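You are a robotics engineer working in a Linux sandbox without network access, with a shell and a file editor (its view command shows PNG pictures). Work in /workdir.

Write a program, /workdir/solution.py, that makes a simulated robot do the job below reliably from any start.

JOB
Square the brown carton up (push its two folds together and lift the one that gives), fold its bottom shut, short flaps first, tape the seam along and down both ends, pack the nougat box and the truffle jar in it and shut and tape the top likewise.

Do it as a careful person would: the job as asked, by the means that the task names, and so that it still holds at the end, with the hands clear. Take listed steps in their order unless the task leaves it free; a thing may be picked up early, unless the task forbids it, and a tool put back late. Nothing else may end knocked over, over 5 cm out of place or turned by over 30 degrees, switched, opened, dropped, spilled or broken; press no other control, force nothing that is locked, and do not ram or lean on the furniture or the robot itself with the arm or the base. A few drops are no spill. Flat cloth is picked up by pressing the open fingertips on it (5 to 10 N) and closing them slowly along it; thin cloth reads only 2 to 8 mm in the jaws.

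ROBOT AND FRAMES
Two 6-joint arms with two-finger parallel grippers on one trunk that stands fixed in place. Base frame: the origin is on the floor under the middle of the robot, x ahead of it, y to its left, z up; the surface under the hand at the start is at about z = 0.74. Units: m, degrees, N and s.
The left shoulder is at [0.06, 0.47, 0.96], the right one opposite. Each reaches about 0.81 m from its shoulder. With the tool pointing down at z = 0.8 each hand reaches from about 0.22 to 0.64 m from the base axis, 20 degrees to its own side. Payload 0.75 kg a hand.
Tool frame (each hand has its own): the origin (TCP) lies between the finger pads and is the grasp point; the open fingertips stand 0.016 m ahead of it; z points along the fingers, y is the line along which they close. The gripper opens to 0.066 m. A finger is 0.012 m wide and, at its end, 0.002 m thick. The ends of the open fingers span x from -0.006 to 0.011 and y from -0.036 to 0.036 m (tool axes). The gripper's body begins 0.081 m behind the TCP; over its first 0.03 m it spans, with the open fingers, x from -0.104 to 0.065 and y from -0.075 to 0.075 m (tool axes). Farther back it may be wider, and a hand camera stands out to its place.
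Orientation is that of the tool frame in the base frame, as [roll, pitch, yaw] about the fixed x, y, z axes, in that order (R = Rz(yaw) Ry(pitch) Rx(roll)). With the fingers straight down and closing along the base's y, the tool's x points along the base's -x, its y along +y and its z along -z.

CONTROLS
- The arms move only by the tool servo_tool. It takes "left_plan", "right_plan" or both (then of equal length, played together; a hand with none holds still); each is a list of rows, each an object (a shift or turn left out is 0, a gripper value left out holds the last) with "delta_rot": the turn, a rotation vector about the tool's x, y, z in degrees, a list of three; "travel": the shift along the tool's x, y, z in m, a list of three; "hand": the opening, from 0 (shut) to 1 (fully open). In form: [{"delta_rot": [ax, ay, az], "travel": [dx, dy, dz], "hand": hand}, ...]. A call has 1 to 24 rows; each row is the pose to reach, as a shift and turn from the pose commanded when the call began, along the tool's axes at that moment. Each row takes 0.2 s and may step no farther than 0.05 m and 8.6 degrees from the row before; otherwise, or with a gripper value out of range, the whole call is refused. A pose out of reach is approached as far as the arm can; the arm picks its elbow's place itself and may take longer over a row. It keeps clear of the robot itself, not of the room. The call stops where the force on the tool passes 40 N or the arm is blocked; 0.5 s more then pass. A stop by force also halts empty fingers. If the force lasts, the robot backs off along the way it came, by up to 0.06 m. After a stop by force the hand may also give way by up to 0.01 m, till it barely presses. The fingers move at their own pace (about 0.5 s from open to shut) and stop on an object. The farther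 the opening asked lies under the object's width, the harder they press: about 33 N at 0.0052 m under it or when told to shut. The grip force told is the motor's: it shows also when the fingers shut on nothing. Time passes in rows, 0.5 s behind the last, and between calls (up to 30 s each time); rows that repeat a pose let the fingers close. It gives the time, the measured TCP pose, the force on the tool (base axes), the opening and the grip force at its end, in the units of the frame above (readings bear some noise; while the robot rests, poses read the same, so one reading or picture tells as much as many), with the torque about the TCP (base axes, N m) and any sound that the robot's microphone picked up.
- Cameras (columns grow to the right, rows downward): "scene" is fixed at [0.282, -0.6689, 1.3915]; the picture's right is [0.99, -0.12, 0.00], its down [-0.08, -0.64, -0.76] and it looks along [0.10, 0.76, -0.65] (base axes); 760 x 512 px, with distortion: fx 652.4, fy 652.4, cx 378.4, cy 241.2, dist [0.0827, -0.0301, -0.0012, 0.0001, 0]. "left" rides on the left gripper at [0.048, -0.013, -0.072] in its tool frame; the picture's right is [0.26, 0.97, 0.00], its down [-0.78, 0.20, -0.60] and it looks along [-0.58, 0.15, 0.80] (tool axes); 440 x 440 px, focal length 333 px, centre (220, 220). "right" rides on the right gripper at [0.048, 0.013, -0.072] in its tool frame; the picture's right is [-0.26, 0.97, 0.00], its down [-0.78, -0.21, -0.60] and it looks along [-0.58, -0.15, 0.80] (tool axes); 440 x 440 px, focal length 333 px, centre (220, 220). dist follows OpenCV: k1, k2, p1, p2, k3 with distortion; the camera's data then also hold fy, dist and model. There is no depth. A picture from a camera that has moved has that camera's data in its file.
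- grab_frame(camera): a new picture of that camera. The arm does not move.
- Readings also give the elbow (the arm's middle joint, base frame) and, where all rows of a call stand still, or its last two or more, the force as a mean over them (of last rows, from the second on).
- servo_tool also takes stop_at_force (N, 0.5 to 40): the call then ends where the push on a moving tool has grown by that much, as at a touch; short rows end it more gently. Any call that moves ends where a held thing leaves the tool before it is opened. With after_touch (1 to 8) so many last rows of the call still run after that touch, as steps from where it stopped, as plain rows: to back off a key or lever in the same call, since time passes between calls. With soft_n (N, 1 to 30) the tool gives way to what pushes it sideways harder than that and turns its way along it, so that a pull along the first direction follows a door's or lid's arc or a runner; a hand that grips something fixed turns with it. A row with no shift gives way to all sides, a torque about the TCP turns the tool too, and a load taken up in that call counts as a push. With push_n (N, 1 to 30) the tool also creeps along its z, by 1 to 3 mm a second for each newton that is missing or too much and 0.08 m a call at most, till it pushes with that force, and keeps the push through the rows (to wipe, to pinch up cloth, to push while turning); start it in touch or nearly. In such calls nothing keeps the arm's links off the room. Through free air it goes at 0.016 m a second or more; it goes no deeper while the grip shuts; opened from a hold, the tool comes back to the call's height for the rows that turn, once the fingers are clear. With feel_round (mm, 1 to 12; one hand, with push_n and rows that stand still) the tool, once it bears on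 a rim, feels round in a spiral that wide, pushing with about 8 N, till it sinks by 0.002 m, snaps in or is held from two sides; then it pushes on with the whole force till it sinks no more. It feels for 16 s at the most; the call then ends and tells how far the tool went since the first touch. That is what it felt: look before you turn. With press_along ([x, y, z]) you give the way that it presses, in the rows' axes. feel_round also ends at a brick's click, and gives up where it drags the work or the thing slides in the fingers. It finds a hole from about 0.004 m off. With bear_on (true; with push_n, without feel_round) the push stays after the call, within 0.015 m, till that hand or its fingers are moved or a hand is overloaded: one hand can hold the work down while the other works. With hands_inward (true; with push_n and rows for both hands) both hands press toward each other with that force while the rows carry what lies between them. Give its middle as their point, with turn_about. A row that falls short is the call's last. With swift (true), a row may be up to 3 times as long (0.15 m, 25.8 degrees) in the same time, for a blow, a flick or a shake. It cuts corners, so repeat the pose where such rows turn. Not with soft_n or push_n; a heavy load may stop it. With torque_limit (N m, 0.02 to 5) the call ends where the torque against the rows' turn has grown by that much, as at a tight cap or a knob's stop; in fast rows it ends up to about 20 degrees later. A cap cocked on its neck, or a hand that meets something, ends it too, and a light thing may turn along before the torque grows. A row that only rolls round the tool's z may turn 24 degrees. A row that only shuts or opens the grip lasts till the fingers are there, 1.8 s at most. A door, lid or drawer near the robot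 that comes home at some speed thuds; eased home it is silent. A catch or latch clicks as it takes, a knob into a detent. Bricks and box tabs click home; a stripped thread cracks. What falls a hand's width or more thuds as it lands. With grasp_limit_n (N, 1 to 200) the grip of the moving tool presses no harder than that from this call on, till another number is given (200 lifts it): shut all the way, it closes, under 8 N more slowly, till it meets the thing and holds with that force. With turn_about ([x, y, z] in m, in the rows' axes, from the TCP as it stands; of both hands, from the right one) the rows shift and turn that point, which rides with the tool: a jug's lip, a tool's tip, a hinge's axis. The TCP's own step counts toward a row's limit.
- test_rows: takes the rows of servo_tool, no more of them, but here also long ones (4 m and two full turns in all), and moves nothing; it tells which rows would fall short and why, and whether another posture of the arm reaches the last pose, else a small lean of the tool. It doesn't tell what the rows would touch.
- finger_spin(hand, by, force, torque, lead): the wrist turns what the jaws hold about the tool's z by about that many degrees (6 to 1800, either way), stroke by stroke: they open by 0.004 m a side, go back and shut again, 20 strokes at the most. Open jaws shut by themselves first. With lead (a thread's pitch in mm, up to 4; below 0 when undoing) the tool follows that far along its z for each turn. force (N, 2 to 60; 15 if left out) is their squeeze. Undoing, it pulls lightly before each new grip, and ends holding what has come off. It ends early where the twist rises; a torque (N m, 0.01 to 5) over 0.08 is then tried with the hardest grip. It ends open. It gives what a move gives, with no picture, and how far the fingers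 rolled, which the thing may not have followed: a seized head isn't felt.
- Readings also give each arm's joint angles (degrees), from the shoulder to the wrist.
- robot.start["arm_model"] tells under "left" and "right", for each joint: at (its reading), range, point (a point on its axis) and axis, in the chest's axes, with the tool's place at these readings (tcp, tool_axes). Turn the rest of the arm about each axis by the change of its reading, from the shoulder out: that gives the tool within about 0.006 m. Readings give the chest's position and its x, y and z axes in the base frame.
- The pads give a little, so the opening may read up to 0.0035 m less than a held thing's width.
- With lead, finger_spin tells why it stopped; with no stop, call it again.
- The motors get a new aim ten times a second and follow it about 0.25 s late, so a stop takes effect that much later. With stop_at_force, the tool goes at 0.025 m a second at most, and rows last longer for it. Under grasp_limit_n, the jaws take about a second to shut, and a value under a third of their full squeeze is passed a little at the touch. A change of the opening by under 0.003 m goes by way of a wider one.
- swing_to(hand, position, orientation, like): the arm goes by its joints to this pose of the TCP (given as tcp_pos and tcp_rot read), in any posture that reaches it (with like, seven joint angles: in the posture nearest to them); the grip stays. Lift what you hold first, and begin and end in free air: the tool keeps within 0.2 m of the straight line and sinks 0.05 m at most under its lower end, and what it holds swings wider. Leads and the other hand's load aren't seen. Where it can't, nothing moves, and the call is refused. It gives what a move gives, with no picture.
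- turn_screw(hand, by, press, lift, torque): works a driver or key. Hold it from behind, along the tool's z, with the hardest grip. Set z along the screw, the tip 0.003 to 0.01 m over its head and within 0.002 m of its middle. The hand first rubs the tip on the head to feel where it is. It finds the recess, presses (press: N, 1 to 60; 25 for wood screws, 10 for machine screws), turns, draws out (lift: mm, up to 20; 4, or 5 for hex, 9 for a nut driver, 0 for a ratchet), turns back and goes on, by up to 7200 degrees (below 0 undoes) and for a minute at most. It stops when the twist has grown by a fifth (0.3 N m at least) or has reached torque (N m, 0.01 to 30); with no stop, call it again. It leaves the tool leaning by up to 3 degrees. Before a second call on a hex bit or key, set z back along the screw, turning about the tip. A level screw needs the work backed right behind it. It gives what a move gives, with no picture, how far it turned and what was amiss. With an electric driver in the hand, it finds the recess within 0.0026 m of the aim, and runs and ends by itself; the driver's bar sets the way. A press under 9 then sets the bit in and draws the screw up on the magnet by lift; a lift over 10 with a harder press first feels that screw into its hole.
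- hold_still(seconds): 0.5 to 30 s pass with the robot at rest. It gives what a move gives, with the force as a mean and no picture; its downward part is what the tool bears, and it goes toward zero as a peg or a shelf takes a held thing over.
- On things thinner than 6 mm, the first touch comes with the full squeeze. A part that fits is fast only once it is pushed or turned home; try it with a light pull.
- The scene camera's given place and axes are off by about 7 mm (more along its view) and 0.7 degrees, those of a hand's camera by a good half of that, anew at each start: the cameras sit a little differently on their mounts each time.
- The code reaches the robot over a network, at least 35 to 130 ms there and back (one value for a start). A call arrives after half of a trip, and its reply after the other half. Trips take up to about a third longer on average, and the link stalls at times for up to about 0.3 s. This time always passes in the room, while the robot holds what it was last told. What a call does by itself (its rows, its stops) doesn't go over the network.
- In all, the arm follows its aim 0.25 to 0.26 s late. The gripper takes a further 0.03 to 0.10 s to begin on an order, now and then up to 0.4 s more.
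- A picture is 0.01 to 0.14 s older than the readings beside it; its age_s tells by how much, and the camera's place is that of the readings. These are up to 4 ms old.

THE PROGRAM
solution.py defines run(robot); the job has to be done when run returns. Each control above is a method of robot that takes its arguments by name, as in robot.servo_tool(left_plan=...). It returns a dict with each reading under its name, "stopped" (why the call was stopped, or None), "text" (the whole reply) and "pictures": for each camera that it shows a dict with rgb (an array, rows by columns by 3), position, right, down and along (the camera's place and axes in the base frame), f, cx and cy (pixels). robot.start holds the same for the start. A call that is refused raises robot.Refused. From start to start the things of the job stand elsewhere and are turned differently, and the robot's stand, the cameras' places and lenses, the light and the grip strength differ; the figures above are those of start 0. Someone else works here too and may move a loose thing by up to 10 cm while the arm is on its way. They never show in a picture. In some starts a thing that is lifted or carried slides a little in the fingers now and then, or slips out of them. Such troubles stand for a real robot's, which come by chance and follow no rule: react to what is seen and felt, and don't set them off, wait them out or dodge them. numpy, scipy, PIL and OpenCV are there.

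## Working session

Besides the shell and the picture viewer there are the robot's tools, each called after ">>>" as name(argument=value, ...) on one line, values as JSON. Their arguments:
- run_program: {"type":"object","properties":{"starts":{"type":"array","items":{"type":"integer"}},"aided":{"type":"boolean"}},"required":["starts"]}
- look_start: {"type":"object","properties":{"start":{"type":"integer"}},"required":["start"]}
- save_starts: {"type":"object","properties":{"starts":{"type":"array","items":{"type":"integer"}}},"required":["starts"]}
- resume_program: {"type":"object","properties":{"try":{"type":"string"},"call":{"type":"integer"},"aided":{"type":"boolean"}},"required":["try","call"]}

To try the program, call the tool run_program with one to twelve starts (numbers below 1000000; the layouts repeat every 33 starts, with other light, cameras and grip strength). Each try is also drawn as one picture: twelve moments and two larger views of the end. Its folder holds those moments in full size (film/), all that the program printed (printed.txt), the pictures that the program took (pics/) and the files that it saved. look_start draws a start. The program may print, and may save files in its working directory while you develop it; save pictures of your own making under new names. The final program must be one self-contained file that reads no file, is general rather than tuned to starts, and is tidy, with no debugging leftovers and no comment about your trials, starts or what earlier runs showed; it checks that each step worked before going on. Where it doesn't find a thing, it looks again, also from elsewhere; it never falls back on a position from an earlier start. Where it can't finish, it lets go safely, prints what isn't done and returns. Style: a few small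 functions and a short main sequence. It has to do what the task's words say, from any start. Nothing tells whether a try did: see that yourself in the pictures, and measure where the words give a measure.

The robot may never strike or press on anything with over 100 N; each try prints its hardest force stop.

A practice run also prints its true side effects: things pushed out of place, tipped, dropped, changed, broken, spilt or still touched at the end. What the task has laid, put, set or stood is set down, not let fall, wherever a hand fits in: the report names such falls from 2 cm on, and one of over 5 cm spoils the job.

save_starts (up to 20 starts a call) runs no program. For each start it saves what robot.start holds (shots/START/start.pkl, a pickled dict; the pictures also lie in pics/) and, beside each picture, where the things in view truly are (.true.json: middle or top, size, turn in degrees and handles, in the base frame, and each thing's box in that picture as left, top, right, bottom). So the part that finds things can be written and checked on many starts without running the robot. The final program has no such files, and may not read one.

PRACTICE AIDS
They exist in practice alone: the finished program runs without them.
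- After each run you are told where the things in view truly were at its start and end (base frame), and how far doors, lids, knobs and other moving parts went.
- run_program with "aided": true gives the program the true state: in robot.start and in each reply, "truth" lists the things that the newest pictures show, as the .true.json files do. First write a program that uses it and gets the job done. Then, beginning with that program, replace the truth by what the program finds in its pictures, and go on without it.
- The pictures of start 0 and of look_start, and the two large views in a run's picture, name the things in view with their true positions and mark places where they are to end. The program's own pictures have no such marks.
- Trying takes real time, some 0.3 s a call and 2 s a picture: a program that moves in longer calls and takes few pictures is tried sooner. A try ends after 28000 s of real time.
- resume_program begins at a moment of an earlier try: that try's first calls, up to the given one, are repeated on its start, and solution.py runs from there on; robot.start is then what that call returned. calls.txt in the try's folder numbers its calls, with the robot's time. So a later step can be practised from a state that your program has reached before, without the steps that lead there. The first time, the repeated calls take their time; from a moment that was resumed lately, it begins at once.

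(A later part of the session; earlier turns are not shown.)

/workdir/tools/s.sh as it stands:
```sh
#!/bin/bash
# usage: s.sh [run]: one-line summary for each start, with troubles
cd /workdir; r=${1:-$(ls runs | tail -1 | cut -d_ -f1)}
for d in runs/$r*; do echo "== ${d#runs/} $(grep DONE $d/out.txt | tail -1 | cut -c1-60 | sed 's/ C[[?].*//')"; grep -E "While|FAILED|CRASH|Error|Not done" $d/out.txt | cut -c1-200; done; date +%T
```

>>> run_program(starts=[0,3,13,26,34,37,39,40,41,42,43,44], aided=true)

```text
start 0: the program ran to its end; ended at 1619 s after 705 calls; force stops 0; side effects: none; picture: runs/062_start0/film.png
truly, at the start (base frame, m): brown carton middle [0.35, 0.048, 0.742], turned -84.0 degrees; nougat box middle [0.363, 0.304, 0.757], turned 71.0 degrees; brown carton inside top [0.306, 0.043, 0.813], turned -84.0 degrees; truffle jar middle [0.445, -0.289, 0.776], turned -171.0 degrees; brown carton back wall middle [0.365, -0.091, 0.751], turned to 178.0 degrees (shut 90.0, open 0.0); brown carton back bottom flap middle [0.279, -0.101, 0.751], turned to 0.0 degrees (shut 90.0, open 0.0); brown carton right wall middle [0.368, -0.122, 0.744], turned to 2.0 degrees (shut 90.0, open 0.0); brown carton right bottom flap middle [0.286, -0.13, 0.744], turned to -0.0 degrees (shut 90.0, open 0.0); brown carton back top flap middle [0.451, -0.082, 0.751], turned to 0.0 degrees (shut 90.0, open 0.0); brown carton right top flap middle [0.45, -0.113, 0.744], turned to -0.0 degrees (shut 90.0, open 0.0); brown carton front bottom flap middle [0.264, 0.038, 0.742], turned to 0.0 degrees (shut 90.0, open 0.0); brown carton left wall middle [0.347, 0.078, 0.748], turned to 2.0 degrees (shut 90.0, open 0.0); brown carton left top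 flap middle [0.429, 0.086, 0.748], turned to 0.0 degrees (shut 90.0, open 0.0); brown carton left bottom flap middle [0.265, 0.069, 0.748], turned to 0.0 degrees (shut 90.0, open 0.0); brown carton front top flap middle [0.436, 0.057, 0.742], turned to 0.0 degrees (shut 90.0, open 0.0); leaflet middle [0.649, 0.077, 0.873], turned -79.0 degrees
truly, at the end (base frame, m): brown carton middle [0.324, -0.098, 0.792], turned 156.0 degrees; red tape gun middle [0.441, -0.457, 0.769], turned -9.0 degrees; brown carton front top flap middle [0.339, -0.066, 0.843], turned to 90.3 degrees (shut 90.0, open 0.0)
truly, parts that move: brown carton back wall turns from 90 (shut) to 0 (open) degrees: 178 at the start, 45 to 178 on the way, 90.5 at the end; brown carton back bottom flap turns from 90 (shut) to 0 (open) degrees: 0 at the start, -12.4 to 90.4 on the way, 90 at the end; brown carton right wall turns from 90 (shut) to 0 (open) degrees: 2 at the start, 2 to 135 on the way, 89.5 at the end; brown carton right bottom flap turns from 90 (shut) to 0 (open) degrees: -0 at the start, -0 to 138.5 on the way, 89.7 at the end; brown carton back top flap turns from 90 (shut) to 0 (open) degrees: 0 at the start, -107.5 to 90.4 on the way, 90.3 at the end; brown carton right top flap turns from 90 (shut) to 0 (open) degrees: -0 at the start, -0 to 138.3 on the way, 90 at the end; brown carton front bottom flap turns from 90 (shut) to 0 (open) degrees: 0 at the start, -1.5 to 90.4 on the way, 90 at the end; brown carton left wall turns from 90 (shut) to 0 (open) degrees: 2 at the start, 2 to 135 on the way, 89.5 at the end

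start 3: the program ran to its end; ended at 1840 s after 787 calls; force stops 0; side effects: none; picture: runs/062_start3/film.png
truly, at the start (base frame, m): nougat box middle [0.391, 0.363, 0.757], turned -78.0 degrees; brown carton inside top [0.26, 0.151, 0.813], turned -73.0 degrees; truffle jar middle [0.403, -0.203, 0.776], turned 168.0 degrees; brown carton back wall middle [0.345, 0.03, 0.751], turned to 178.0 degrees (shut 90.0, open 0.0); brown carton back bottom flap middle [0.262, 0.005, 0.751], turned to 0.0 degrees (shut 90.0, open 0.0); brown carton back top flap middle [0.427, 0.056, 0.751], turned to 0.0 degrees (shut 90.0, open 0.0); brown carton front top flap middle [0.385, 0.19, 0.742], turned to 0.0 degrees (shut 90.0, open 0.0); brown carton left wall middle [0.294, 0.193, 0.748], turned to 2.0 degrees (shut 90.0, open 0.0); brown carton left bottom flap middle [0.215, 0.168, 0.748], turned to 0.0 degrees (shut 90.0, open 0.0); brown carton left top flap middle [0.373, 0.217, 0.748], turned to 0.0 degrees (shut 90.0, open 0.0); leaflet middle [0.691, 0.002, 0.873], turned -77.0 degrees; red tape gun middle [0.5, -0.335, 0.769], turned 0.0 degrees; white wine bottle middle [0.787, 0.52, 0.89], turned -99.0 degrees
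truly, at the end (base frame, m): brown carton middle [0.324, -0.094, 0.792], turned 158.0 degrees; red tape gun middle [0.503, -0.338, 0.769], turned -1.0 degrees; brown carton front top flap middle [0.338, -0.061, 0.843], turned to 90.3 degrees (shut 90.0, open 0.0)
truly, parts that move: brown carton back wall turns from 90 (shut) to 0 (open) degrees: 178 at the start, 45 to 178 on the way, 90.5 at the end; brown carton back bottom flap turns from 90 (shut) to 0 (open) degrees: 0 at the start, -12.1 to 90.4 on the way, 90 at the end; brown carton back top flap turns from 90 (shut) to 0 (open) degrees: 0 at the start, -107.4 to 90.5 on the way, 90.3 at the end; brown carton front top flap turns from 90 (shut) to 0 (open) degrees: 0 at the start, -111.5 to 90.5 on the way, 90.3 at the end; brown carton left wall turns from 90 (shut) to 0 (open) degrees: 2 at the start, 2 to 135 on the way, 89.5 at the end; brown carton left bottom flap turns from 90 (shut) to 0 (open) degrees: 0 at the start, 0 to 138.6 on the way, 89.7 at the end; brown carton left top flap turns from 90 (shut) to 0 (open) degrees: 0 at the start, 0 to 140.4 on the way, 90 at the end; brown carton front bottom flap turns from 90 (shut) to 0 (open) degrees: 0 at the start, -0.5 to 90.4 on the way, 90.2 at the end

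start 13: the program ran to its end; ended at 1837 s after 819 calls; force stops 0; side effects: none; picture: runs/062_start13/film.png
truly, at the start (base frame, m): brown carton middle [0.411, -0.084, 0.742], turned -111.0 degrees; nougat box middle [0.408, 0.182, 0.757], turned 118.0 degrees; brown carton inside top [0.37, -0.068, 0.813], turned -111.0 degrees; truffle jar middle [0.315, -0.356, 0.776], turned 167.0 degrees; brown carton back top flap middle [0.442, -0.246, 0.751], turned to 0.0 degrees (shut 90.0, open 0.0); brown carton back wall middle [0.361, -0.215, 0.751], turned to 178.0 degrees (shut 90.0, open 0.0); brown carton left bottom flap middle [0.345, -0.027, 0.748], turned to 0.0 degrees (shut 90.0, open 0.0); brown carton back bottom flap middle [0.28, -0.184, 0.751], turned to 0.0 degrees (shut 90.0, open 0.0); brown carton front bottom flap middle [0.331, -0.053, 0.742], turned to 0.0 degrees (shut 90.0, open 0.0); brown carton front top flap middle [0.492, -0.115, 0.742], turned to 0.0 degrees (shut 90.0, open 0.0); red tape gun middle [0.455, -0.506, 0.769], turned -13.0 degrees; brown carton left wall middle [0.422, -0.056, 0.748], turned to 2.0 degrees (shut 90.0, open 0.0); brown carton left top flap middle [0.499, -0.086, 0.748], turned to 0.0 degrees (shut 90.0, open 0.0); leaflet middle [0.666, -0.051, 0.873], turned -92.0 degrees
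truly, at the end (base frame, m): brown carton middle [0.334, -0.094, 0.792], turned 158.0 degrees; red tape gun middle [0.451, -0.507, 0.769], turned -14.0 degrees
truly, parts that move: brown carton back top flap turns from 90 (shut) to 0 (open) degrees: 0 at the start, -107.4 to 90.4 on the way, 90.3 at the end; brown carton back wall turns from 90 (shut) to 0 (open) degrees: 178 at the start, 45 to 178 on the way, 90.2 at the end; brown carton left bottom flap turns from 90 (shut) to 0 (open) degrees: 0 at the start, 0 to 138.7 on the way, 89.7 at the end; brown carton back bottom flap turns from 90 (shut) to 0 (open) degrees: 0 at the start, -12.5 to 90.4 on the way, 90 at the end; brown carton front bottom flap turns from 90 (shut) to 0 (open) degrees: 0 at the start, -1.5 to 90.4 on the way, 90 at the end; brown carton front top flap turns from 90 (shut) to 0 (open) degrees: 0 at the start, -109.5 to 90.4 on the way, 90.3 at the end; brown carton left wall turns from 90 (shut) to 0 (open) degrees: 2 at the start, 2 to 135 on the way, 89.8 at the end; brown carton left top flap turns from 90 (shut) to 0 (open) degrees: 0 at the start, 0 to 140.8 on the way, 90 at the end

start 26: the program ran to its end; ended at 1598 s after 706 calls; force stops 0; side effects: none; picture: runs/062_start26/film.png
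truly, at the start (base frame, m): brown carton middle [0.455, 0.02, 0.742], turned -90.0 degrees; nougat box middle [0.508, 0.251, 0.757], turned -147.0 degrees; brown carton inside top [0.41, 0.02, 0.813], turned -90.0 degrees; truffle jar middle [0.363, -0.264, 0.776], turned -54.0 degrees; brown carton back bottom flap middle [0.369, -0.12, 0.751], turned to 0.0 degrees (shut 90.0, open 0.0); brown carton left bottom flap middle [0.373, 0.05, 0.748], turned to 0.0 degrees (shut 90.0, open 0.0); brown carton front bottom flap middle [0.369, 0.02, 0.742], turned to 0.0 degrees (shut 90.0, open 0.0); brown carton left wall middle [0.455, 0.05, 0.748], turned to 2.0 degrees (shut 90.0, open 0.0); brown carton back wall middle [0.455, -0.12, 0.751], turned to 178.0 degrees (shut 90.0, open 0.0); brown carton right wall middle [0.455, -0.15, 0.744], turned to 2.0 degrees (shut 90.0, open 0.0); brown carton left top flap middle [0.537, 0.05, 0.748], turned to 0.0 degrees (shut 90.0, open 0.0); brown carton back top flap middle [0.541, -0.12, 0.751], turned to 0.0 degrees (shut 90.0, open 0.0); brown carton right top flap middle [0.537, -0.15, 0.744], turned to -0.0 degrees (shut 90.0, open 0.0); brown carton front top flap middle [0.541, 0.02, 0.742], turned to 0.0 degrees (shut 90.0, open 0.0); red tape gun middle [0.489, -0.416, 0.769], turned 10.0 degrees
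truly, at the end (base frame, m): brown carton middle [0.328, -0.095, 0.792], turned 157.0 degrees; red tape gun middle [0.488, -0.417, 0.769], turned 9.0 degrees; brown carton front top flap middle [0.342, -0.062, 0.843], turned to 90.3 degrees (shut 90.0, open 0.0)
truly, parts that move: brown carton back bottom flap turns from 90 (shut) to 0 (open) degrees: 0 at the start, -12 to 90.4 on the way, 90 at the end; brown carton left bottom flap turns from 90 (shut) to 0 (open) degrees: 0 at the start, 0 to 138.7 on the way, 89.7 at the end; brown carton front bottom flap turns from 90 (shut) to 0 (open) degrees: 0 at the start, -0.7 to 90.4 on the way, 90 at the end; brown carton left wall turns from 90 (shut) to 0 (open) degrees: 2 at the start, 2 to 135 on the way, 89.9 at the end; brown carton back wall turns from 90 (shut) to 0 (open) degrees: 178 at the start, 45 to 178 on the way, 90.1 at the end; brown carton right wall turns from 90 (shut) to 0 (open) degrees: 2 at the start, 2 to 135 on the way, 89.9 at the end; brown carton left top flap turns from 90 (shut) to 0 (open) degrees: 0 at the start, 0 to 140.6 on the way, 90 at the end; brown carton back top flap turns from 90 (shut) to 0 (open) degrees: 0 at the start, -108.5 to 90.4 on the way, 90.3 at the end

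start 34: the program ran to its end; ended at 1575 s after 708 calls; force stops 0; side effects: none; picture: runs/062_start34/film.png
truly, at the start (base frame, m): brown carton middle [0.414, -0.07, 0.742], turned -97.0 degrees; nougat box middle [0.44, 0.226, 0.757], turned 145.0 degrees; brown carton inside top [0.369, -0.065, 0.813], turned -97.0 degrees; truffle jar middle [0.292, -0.325, 0.776], turned 60.0 degrees; brown carton back wall middle [0.396, -0.209, 0.751], turned to 178.0 degrees (shut 90.0, open 0.0); brown carton back bottom flap middle [0.311, -0.198, 0.751], turned to 0.0 degrees (shut 90.0, open 0.0); brown carton left bottom flap middle [0.336, -0.03, 0.748], turned to 0.0 degrees (shut 90.0, open 0.0); brown carton left wall middle [0.417, -0.04, 0.748], turned to 2.0 degrees (shut 90.0, open 0.0); brown carton back top flap middle [0.482, -0.22, 0.751], turned to 0.0 degrees (shut 90.0, open 0.0); brown carton front bottom flap middle [0.328, -0.06, 0.742], turned to 0.0 degrees (shut 90.0, open 0.0); brown carton left top flap middle [0.499, -0.051, 0.748], turned to 0.0 degrees (shut 90.0, open 0.0); brown carton front top flap middle [0.499, -0.081, 0.742], turned to 0.0 degrees (shut 90.0, open 0.0); red tape gun middle [0.409, -0.489, 0.769], turned 7.0 degrees; leaflet middle [0.725, -0.094, 0.873], turned -72.0 degrees
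truly, at the end (base frame, m): brown carton middle [0.334, -0.09, 0.792], turned 157.0 degrees; red tape gun middle [0.409, -0.488, 0.769], turned 6.0 degrees; brown carton front top flap middle [0.348, -0.057, 0.843], turned to 90.3 degrees (shut 90.0, open 0.0)
truly, parts that move: brown carton back wall turns from 90 (shut) to 0 (open) degrees: 178 at the start, 45 to 178 on the way, 90.4 at the end; brown carton back bottom flap turns from 90 (shut) to 0 (open) degrees: 0 at the start, -12.4 to 90.4 on the way, 90 at the end; brown carton left bottom flap turns from 90 (shut) to 0 (open) degrees: 0 at the start, 0 to 138.9 on the way, 89.7 at the end; brown carton left wall turns from 90 (shut) to 0 (open) degrees: 2 at the start, 2 to 135 on the way, 89.6 at the end; brown carton back top flap turns from 90 (shut) to 0 (open) degrees: 0 at the start, -106.1 to 90.4 on the way, 90.3 at the end; brown carton front bottom flap turns from 90 (shut) to 0 (open) degrees: 0 at the start, 0 to 90.4 on the way, 90 at the end; brown carton left top flap turns from 90 (shut) to 0 (open) degrees: 0 at the start, 0 to 141 on the way, 90 at the end; brown carton front top flap turns from 90 (shut) to 0 (open) degrees: 0 at the start, -111.6 to 90.4 on the way, 90.3 at the end

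start 37: the program ran to its end; ended at 1603 s after 727 calls; force stops 0; side effects: none; picture: runs/062_start37/film.png
truly, at the start (base frame, m): brown carton middle [0.303, 0.075, 0.742], turned -66.0 degrees; nougat box middle [0.369, 0.284, 0.757], turned -163.0 degrees; brown carton inside top [0.262, 0.056, 0.813], turned -66.0 degrees; truffle jar middle [0.334, -0.243, 0.776], turned 74.0 degrees; brown carton back wall middle [0.36, -0.053, 0.751], turned to 178.0 degrees (shut 90.0, open 0.0); brown carton back bottom flap middle [0.281, -0.088, 0.751], turned to 0.0 degrees (shut 90.0, open 0.0); brown carton back top flap middle [0.439, -0.018, 0.751], turned to 0.0 degrees (shut 90.0, open 0.0); brown carton front bottom flap middle [0.224, 0.039, 0.742], turned to 0.0 degrees (shut 90.0, open 0.0); brown carton left wall middle [0.291, 0.102, 0.748], turned to 2.0 degrees (shut 90.0, open 0.0); brown carton left top flap middle [0.366, 0.136, 0.748], turned to 0.0 degrees (shut 90.0, open 0.0); brown carton left bottom flap middle [0.215, 0.069, 0.748], turned to 0.0 degrees (shut 90.0, open 0.0); brown carton front top flap middle [0.382, 0.11, 0.742], turned to 0.0 degrees (shut 90.0, open 0.0); leaflet middle [0.702, 0.0, 0.873], turned -95.0 degrees; red tape gun middle [0.399, -0.411, 0.769], turned 17.0 degrees; white wine bottle middle [0.787, 0.47, 0.89], turned -99.0 degrees
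truly, at the end (base frame, m): brown carton middle [0.319, -0.097, 0.792], turned 157.0 degrees; red tape gun middle [0.403, -0.413, 0.769], turned 17.0 degrees; brown carton front top flap middle [0.333, -0.064, 0.843], turned to 90.3 degrees (shut 90.0, open 0.0)
truly, parts that move: brown carton back wall turns from 90 (shut) to 0 (open) degrees: 178 at the start, 45 to 178 on the way, 90.4 at the end; brown carton back bottom flap turns from 90 (shut) to 0 (open) degrees: 0 at the start, -11.3 to 90.4 on the way, 90 at the end; brown carton back top flap turns from 90 (shut) to 0 (open) degrees: 0 at the start, -105.1 to 90.4 on the way, 90.3 at the end; brown carton front bottom flap turns from 90 (shut) to 0 (open) degrees: 0 at the start, -0.4 to 90.4 on the way, 90 at the end; brown carton left wall turns from 90 (shut) to 0 (open) degrees: 2 at the start, 2 to 135 on the way, 89.6 at the end; brown carton left top flap turns from 90 (shut) to 0 (open) degrees: 0 at the start, 0 to 140.5 on the way, 90 at the end; brown carton left bottom flap turns from 90 (shut) to 0 (open) degrees: 0 at the start, 0 to 138.5 on the way, 89.7 at the end; brown carton front top flap turns from 90 (shut) to 0 (open) degrees: 0 at the start, -111.9 to 90.4 on the way, 90.3 at the end

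start 39: the program ran to its end; ended at 1760 s after 809 calls; force stops 2, the hardest at 49 N; side effects: none; picture: runs/062_start39/film.png
truly, at the start (base frame, m): nougat box middle [0.515, 0.321, 0.757], turned 102.0 degrees; brown carton inside top [0.389, 0.092, 0.813], turned -75.0 degrees; truffle jar middle [0.356, -0.245, 0.776], turned 146.0 degrees; brown carton back bottom flap middle [0.386, -0.054, 0.751], turned to 0.0 degrees (shut 90.0, open 0.0); brown carton left top flap middle [0.504, 0.155, 0.748], turned to 0.0 degrees (shut 90.0, open 0.0); brown carton left wall middle [0.424, 0.133, 0.748], turned to 2.0 degrees (shut 90.0, open 0.0); brown carton right bottom flap middle [0.398, -0.082, 0.744], turned to -0.0 degrees (shut 90.0, open 0.0); brown carton front top flap middle [0.516, 0.127, 0.742], turned to 0.0 degrees (shut 90.0, open 0.0); brown carton front bottom flap middle [0.349, 0.081, 0.742], turned to 0.0 degrees (shut 90.0, open 0.0); brown carton left bottom flap middle [0.345, 0.111, 0.748], turned to 0.0 degrees (shut 90.0, open 0.0); brown carton back wall middle [0.47, -0.031, 0.751], turned to 178.0 degrees (shut 90.0, open 0.0); brown carton right wall middle [0.478, -0.06, 0.744], turned to 2.0 degrees (shut 90.0, open 0.0); brown carton back top flap middle [0.553, -0.008, 0.751], turned to 0.0 degrees (shut 90.0, open 0.0); brown carton right top flap middle [0.557, -0.038, 0.744], turned to -0.0 degrees (shut 90.0, open 0.0)
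truly, at the end (base frame, m): brown carton middle [0.327, -0.099, 0.792], turned 156.0 degrees; brown carton front top flap middle [0.341, -0.067, 0.843], turned to 90.3 degrees (shut 90.0, open 0.0); red tape gun middle [0.587, -0.301, 0.769], turned -4.0 degrees
truly, parts that move: brown carton back bottom flap turns from 90 (shut) to 0 (open) degrees: 0 at the start, -12.7 to 90.4 on the way, 90 at the end; brown carton left top flap turns from 90 (shut) to 0 (open) degrees: 0 at the start, 0 to 139.6 on the way, 90 at the end; brown carton left wall turns from 90 (shut) to 0 (open) degrees: 2 at the start, 2 to 135 on the way, 89.7 at the end; brown carton right bottom flap turns from 90 (shut) to 0 (open) degrees: -0 at the start, -0 to 138.6 on the way, 89.7 at the end; brown carton front top flap turns from 90 (shut) to 0 (open) degrees: 0 at the start, -112.5 to 90.4 on the way, 90.3 at the end; brown carton front bottom flap turns from 90 (shut) to 0 (open) degrees: 0 at the start, -1.5 to 90.4 on the way, 90 at the end; brown carton left bottom flap turns from 90 (shut) to 0 (open) degrees: 0 at the start, 0 to 138.7 on the way, 89.7 at the end; brown carton back wall turns from 90 (shut) to 0 (open) degrees: 178 at the start, 45 to 178 on the way, 90.3 at the end

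start 40: the program ran to its end; ended at 1615 s after 728 calls; force stops 0; side effects: none; picture: runs/062_start40/film.png
truly, at the start (base frame, m): brown carton middle [0.455, -0.03, 0.742], turned -90.0 degrees; nougat box middle [0.426, 0.117, 0.757], turned 6.0 degrees; brown carton inside top [0.41, -0.03, 0.813], turned -90.0 degrees; truffle jar middle [0.402, -0.317, 0.776], turned 110.0 degrees; brown carton left bottom flap middle [0.373, 0.0, 0.748], turned to 0.0 degrees (shut 90.0, open 0.0); brown carton left wall middle [0.455, 0.0, 0.748], turned to 2.0 degrees (shut 90.0, open 0.0); brown carton front bottom flap middle [0.369, -0.03, 0.742], turned to 0.0 degrees (shut 90.0, open 0.0); brown carton left top flap middle [0.537, 0.0, 0.748], turned to 0.0 degrees (shut 90.0, open 0.0); brown carton front top flap middle [0.541, -0.03, 0.742], turned to 0.0 degrees (shut 90.0, open 0.0); brown carton back bottom flap middle [0.369, -0.17, 0.751], turned to 0.0 degrees (shut 90.0, open 0.0); brown carton back wall middle [0.455, -0.17, 0.751], turned to 178.0 degrees (shut 90.0, open 0.0); brown carton back top flap middle [0.541, -0.17, 0.751], turned to 0.0 degrees (shut 90.0, open 0.0)
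truly, at the end (base frame, m): brown carton middle [0.323, -0.097, 0.792], turned 157.0 degrees; red tape gun middle [0.488, -0.468, 0.769], turned 8.0 degrees; brown carton front top flap middle [0.337, -0.064, 0.843], turned to 90.3 degrees (shut 90.0, open 0.0)
truly, parts that move: brown carton left bottom flap turns from 90 (shut) to 0 (open) degrees: 0 at the start, 0 to 138.8 on the way, 89.7 at the end; brown carton left wall turns from 90 (shut) to 0 (open) degrees: 2 at the start, 2 to 135 on the way, 89.7 at the end; brown carton front bottom flap turns from 90 (shut) to 0 (open) degrees: 0 at the start, -0.8 to 90.4 on the way, 90 at the end; brown carton left top flap turns from 90 (shut) to 0 (open) degrees: 0 at the start, 0 to 140.7 on the way, 90 at the end; brown carton front top flap turns from 90 (shut) to 0 (open) degrees: 0 at the start, -111.1 to 90.4 on the way, 90.3 at the end; brown carton back bottom flap turns from 90 (shut) to 0 (open) degrees: 0 at the start, -12.1 to 90.4 on the way, 90 at the end; brown carton back wall turns from 90 (shut) to 0 (open) degrees: 178 at the start, 45 to 178 on the way, 90.3 at the end; brown carton back top flap turns from 90 (shut) to 0 (open) degrees: 0 at the start, -105.8 to 90.4 on the way, 90.3 at the end

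start 41: the program ran to its end; ended at 1603 s after 706 calls; force stops 0; side effects: none; picture: runs/062_start41/film.png
truly, at the start (base frame, m): brown carton middle [0.408, 0.043, 0.742], turned -89.0 degrees; nougat box middle [0.508, 0.234, 0.757], turned 47.0 degrees; brown carton inside top [0.363, 0.042, 0.813], turned -89.0 degrees; truffle jar middle [0.457, -0.275, 0.776], turned -11.0 degrees; brown carton back bottom flap middle [0.323, -0.098, 0.751], turned to 0.0 degrees (shut 90.0, open 0.0); brown carton back wall middle [0.409, -0.097, 0.751], turned to 178.0 degrees (shut 90.0, open 0.0); brown carton back top flap middle [0.495, -0.097, 0.751], turned to 0.0 degrees (shut 90.0, open 0.0); brown carton front bottom flap middle [0.322, 0.042, 0.742], turned to 0.0 degrees (shut 90.0, open 0.0); brown carton left bottom flap middle [0.325, 0.072, 0.748], turned to 0.0 degrees (shut 90.0, open 0.0); brown carton left wall middle [0.408, 0.073, 0.748], turned to 2.0 degrees (shut 90.0, open 0.0); brown carton front top flap middle [0.494, 0.043, 0.742], turned to 0.0 degrees (shut 90.0, open 0.0); brown carton left top flap middle [0.49, 0.073, 0.748], turned to 0.0 degrees (shut 90.0, open 0.0); red tape gun middle [0.489, -0.416, 0.769], turned 10.0 degrees
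truly, at the end (base frame, m): brown carton middle [0.327, -0.097, 0.792], turned 158.0 degrees; red tape gun middle [0.491, -0.416, 0.769], turned 10.0 degrees; brown carton front top flap middle [0.34, -0.063, 0.843], turned to 90.2 degrees (shut 90.0, open 0.0)
truly, parts that move: brown carton back bottom flap turns from 90 (shut) to 0 (open) degrees: 0 at the start, -10.8 to 90.4 on the way, 90 at the end; brown carton back wall turns from 90 (shut) to 0 (open) degrees: 178 at the start, 45 to 178 on the way, 90.7 at the end; brown carton back top flap turns from 90 (shut) to 0 (open) degrees: 0 at the start, -106.5 to 90.4 on the way, 90.3 at the end; brown carton front bottom flap turns from 90 (shut) to 0 (open) degrees: 0 at the start, -1.3 to 90.4 on the way, 90 at the end; brown carton left bottom flap turns from 90 (shut) to 0 (open) degrees: 0 at the start, 0 to 138.7 on the way, 89.7 at the end; brown carton left wall turns from 90 (shut) to 0 (open) degrees: 2 at the start, 2 to 135 on the way, 89.3 at the end; brown carton front top flap turns from 90 (shut) to 0 (open) degrees: 0 at the start, -111.1 to 90.4 on the way, 90.2 at the end; brown carton left top flap turns from 90 (shut) to 0 (open) degrees: 0 at the start, 0 to 141.4 on the way, 90 at the end

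start 42: the program ran to its end; ended at 1544 s after 703 calls; force stops 0; side effects: none; picture: runs/062_start42/film.png
truly, at the start (base frame, m): brown carton middle [0.491, -0.004, 0.742], turned -104.0 degrees; nougat box middle [0.489, 0.26, 0.757], turned 167.0 degrees; brown carton inside top [0.447, 0.007, 0.813], turned -104.0 degrees; truffle jar middle [0.351, -0.26, 0.776], turned -36.0 degrees; brown carton back bottom flap middle [0.374, -0.119, 0.751], turned to 0.0 degrees (shut 90.0, open 0.0); brown carton left bottom flap middle [0.418, 0.045, 0.748], turned to 0.0 degrees (shut 90.0, open 0.0); brown carton front bottom flap middle [0.407, 0.016, 0.742], turned to 0.0 degrees (shut 90.0, open 0.0); brown carton back wall middle [0.458, -0.14, 0.751], turned to 178.0 degrees (shut 90.0, open 0.0); brown carton left wall middle [0.498, 0.025, 0.748], turned to 2.0 degrees (shut 90.0, open 0.0); brown carton back top flap middle [0.542, -0.16, 0.751], turned to 0.0 degrees (shut 90.0, open 0.0); brown carton left top flap middle [0.578, 0.006, 0.748], turned to 0.0 degrees (shut 90.0, open 0.0); brown carton front top flap middle [0.575, -0.024, 0.742], turned to 0.0 degrees (shut 90.0, open 0.0)
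truly, at the end (base frame, m): brown carton middle [0.334, -0.094, 0.792], turned 156.0 degrees; red tape gun middle [0.504, -0.406, 0.769], turned 10.0 degrees; brown carton front top flap middle [0.349, -0.061, 0.843], turned to 90.3 degrees (shut 90.0, open 0.0)
truly, parts that move: brown carton back bottom flap turns from 90 (shut) to 0 (open) degrees: 0 at the start, -11.3 to 90.4 on the way, 90 at the end; brown carton left bottom flap turns from 90 (shut) to 0 (open) degrees: 0 at the start, 0 to 138.7 on the way, 89.7 at the end; brown carton front bottom flap turns from 90 (shut) to 0 (open) degrees: 0 at the start, -1.4 to 90.4 on the way, 90 at the end; brown carton back wall turns from 90 (shut) to 0 (open) degrees: 178 at the start, 45 to 178 on the way, 90.1 at the end; brown carton left wall turns from 90 (shut) to 0 (open) degrees: 2 at the start, 2 to 135 on the way, 89.9 at the end; brown carton back top flap turns from 90 (shut) to 0 (open) degrees: 0 at the start, -108.3 to 90.4 on the way, 90.3 at the end; brown carton left top flap turns from 90 (shut) to 0 (open) degrees: 0 at the start, 0 to 141.3 on the way, 90 at the end; brown carton front top flap turns from 90 (shut) to 0 (open) degrees: 0 at the start, -113.8 to 90.4 on the way, 90.3 at the end

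start 43: the program ran to its end; ended at 1621 s after 736 calls; force stops 0; side effects: none; picture: runs/062_start43/film.png
truly, at the start (base frame, m): brown carton middle [0.436, -0.08, 0.742], turned -59.0 degrees; nougat box middle [0.584, 0.269, 0.757], turned -153.0 degrees; brown carton inside top [0.398, -0.103, 0.813], turned -59.0 degrees; truffle jar middle [0.587, -0.317, 0.776], turned -92.0 degrees; brown carton back bottom flap middle [0.433, -0.244, 0.751], turned to 0.0 degrees (shut 90.0, open 0.0); brown carton back wall middle [0.507, -0.201, 0.751], turned to 178.0 degrees (shut 90.0, open 0.0); brown carton front bottom flap middle [0.362, -0.124, 0.742], turned to 0.0 degrees (shut 90.0, open 0.0); brown carton left bottom flap middle [0.35, -0.096, 0.748], turned to 0.0 degrees (shut 90.0, open 0.0); brown carton back top flap middle [0.582, -0.157, 0.751], turned to 0.0 degrees (shut 90.0, open 0.0); brown carton left wall middle [0.421, -0.054, 0.748], turned to 2.0 degrees (shut 90.0, open 0.0); red tape gun middle [0.538, -0.49, 0.769], turned 5.0 degrees; brown carton left top flap middle [0.492, -0.012, 0.748], turned to 0.0 degrees (shut 90.0, open 0.0); brown carton front top flap middle [0.511, -0.036, 0.742], turned to 0.0 degrees (shut 90.0, open 0.0)
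truly, at the end (base frame, m): brown carton middle [0.366, -0.094, 0.792], turned 157.0 degrees; red tape gun middle [0.54, -0.492, 0.769], turned 4.0 degrees
truly, parts that move: brown carton back bottom flap turns from 90 (shut) to 0 (open) degrees: 0 at the start, -12.5 to 90.4 on the way, 90 at the end; brown carton back wall turns from 90 (shut) to 0 (open) degrees: 178 at the start, 45 to 178 on the way, 90.5 at the end; brown carton front bottom flap turns from 90 (shut) to 0 (open) degrees: 0 at the start, -1.5 to 90.4 on the way, 90 at the end; brown carton left bottom flap turns from 90 (shut) to 0 (open) degrees: 0 at the start, -0.1 to 138.2 on the way, 89.7 at the end; brown carton back top flap turns from 90 (shut) to 0 (open) degrees: 0 at the start, -108.9 to 90.4 on the way, 90.3 at the end; brown carton left wall turns from 90 (shut) to 0 (open) degrees: 2 at the start, 2 to 135 on the way, 89.5 at the end; brown carton left top flap turns from 90 (shut) to 0 (open) degrees: 0 at the start, 0 to 140.4 on the way, 90 at the end; brown carton front top flap turns from 90 (shut) to 0 (open) degrees: 0 at the start, -112.1 to 90.4 on the way, 90.2 at the end

start 44: the program ran to its end; ended at 1554 s after 697 calls; force stops 0; side effects: none; picture: runs/062_start44/film.png
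truly, at the start (base frame, m): brown carton middle [0.349, 0.027, 0.742], turned -91.0 degrees; nougat box middle [0.409, 0.255, 0.757], turned -92.0 degrees; brown carton inside top [0.304, 0.027, 0.813], turned -91.0 degrees; truffle jar middle [0.293, -0.256, 0.776], turned -81.0 degrees; brown carton back wall middle [0.347, -0.113, 0.751], turned to 178.0 degrees (shut 90.0, open 0.0); brown carton back bottom flap middle [0.261, -0.112, 0.751], turned to 0.0 degrees (shut 90.0, open 0.0); brown carton back top flap middle [0.434, -0.114, 0.751], turned to 0.0 degrees (shut 90.0, open 0.0); brown carton left wall middle [0.349, 0.057, 0.748], turned to 2.0 degrees (shut 90.0, open 0.0); brown carton left bottom flap middle [0.266, 0.058, 0.748], turned to 0.0 degrees (shut 90.0, open 0.0); brown carton front bottom flap middle [0.262, 0.028, 0.742], turned to 0.0 degrees (shut 90.0, open 0.0); brown carton left top flap middle [0.431, 0.056, 0.748], turned to 0.0 degrees (shut 90.0, open 0.0); brown carton front top flap middle [0.435, 0.026, 0.742], turned to 0.0 degrees (shut 90.0, open 0.0); red tape gun middle [0.413, -0.442, 0.769], turned -5.0 degrees; leaflet middle [0.687, 0.053, 0.873], turned -105.0 degrees
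truly, at the end (base frame, m): brown carton middle [0.324, -0.096, 0.792], turned 157.0 degrees; red tape gun middle [0.411, -0.441, 0.769], turned -5.0 degrees
truly, parts that move: brown carton back wall turns from 90 (shut) to 0 (open) degrees: 178 at the start, 45 to 178 on the way, 90.1 at the end; brown carton back bottom flap turns from 90 (shut) to 0 (open) degrees: 0 at the start, -12 to 90.4 on the way, 90 at the end; brown carton back top flap turns from 90 (shut) to 0 (open) degrees: 0 at the start, -105.5 to 90.4 on the way, 90.3 at the end; brown carton left wall turns from 90 (shut) to 0 (open) degrees: 2 at the start, 2 to 135 on the way, 89.9 at the end; brown carton left bottom flap turns from 90 (shut) to 0 (open) degrees: 0 at the start, 0 to 138.9 on the way, 89.7 at the end; brown carton front bottom flap turns from 90 (shut) to 0 (open) degrees: 0 at the start, -1.1 to 90.4 on the way, 90 at the end; brown carton left top flap turns from 90 (shut) to 0 (open) degrees: 0 at the start, 0 to 137.8 on the way, 90 at the end; brown carton front top flap turns from 90 (shut) to 0 (open) degrees: 0 at the start, -110.1 to 90.4 on the way, 90.3 at the end
```

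```bash
cd /workdir && tools/s.sh 062
```

```text
== 062_start0 DONE 18 putting the tape gun back call=704 t=1618
== 062_start13 DONE 18 putting the tape gun back call=818 t=1837
While packing the nougat box: the nougat box slipped out of the fingers.
While taping the top: the tape does not go down an end.
== 062_start26 DONE 18 putting the tape gun back call=705 t=1598
== 062_start3 DONE 18 putting the tape gun back call=786 t=1840
While taping the top: the tape does not go down an end.
== 062_start34 DONE 18 putting the tape gun back call=707 t=1575
== 062_start37 DONE 18 putting the tape gun back call=726 t=1603
While packing the truffle jar: the truffle jar is no longer where it was.
== 062_start39 DONE 18 putting the tape gun back call=808 t=1760
While moving the nougat box aside: the nougat box is no longer where it was.
While squaring the carton: stopped in row 9 (left hand): the force on the tool passed its limit at 46 N (the readings are from after the stop); the commanded pose is now the measured one.
While squaring the carton: stopped in row 8 (left hand): the force on the tool passed its limit at 49 N (the readings are from after the stop); the commanded pose is now the measured one.
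== 062_start40 DONE 18 putting the tape gun back call=727 t=1615
While moving the nougat box aside: the nougat box is no longer where it was.
== 062_start41 DONE 18 putting the tape gun back call=705 t=1602
== 062_start42 DONE 18 putting the tape gun back call=702 t=1544
== 062_start43 DONE 18 putting the tape gun back call=735 t=1621
While standing it up: the carton is no longer where it was.
== 062_start44 DONE 18 putting the tape gun back call=696 t=1554
19:01:42
```

```bash
cd /workdir && ls && ls runs | tail -30 && wc -l part/*.py && cat tools/mk.sh
```

```text
__pycache__
exp
part
pics
runs
shots
solution.py
src
start0
tools
view
054_start26
055_start26
056_start26
057_start26
058_start0
058_start19
058_start2
058_start24
058_start3
058_start5
059_start0
059_start19
059_start2
059_start24
059_start3
059_start5
060_start0
061_start0
062_start0
062_start13
062_start26
062_start3
062_start34
062_start37
062_start39
062_start40
062_start41
062_start42
062_start43
062_start44
   98 part/1_geometry.py
  103 part/2_arm.py
  228 part/3_vision.py
  102 part/4_shapes.py
  135 part/5_motion.py
  168 part/6_seeing.py
  147 part/7_items.py
  243 part/8_carton.py
  137 part/9_tape.py
   59 part/9z_main.py
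 1420 total
#!/bin/bash
# usage: mk.sh "dict(last=3,snap=['square'])"  |  mk.sh final
cd /workdir; cat part/*.py > solution.py
if [ "$1" != final ]; then echo "DEV = ${1:-dict()}" >> solution.py; cat src/dev.py >> solution.py; fi
python3 -m py_compile solution.py && wc -l solution.py; date +%T
```

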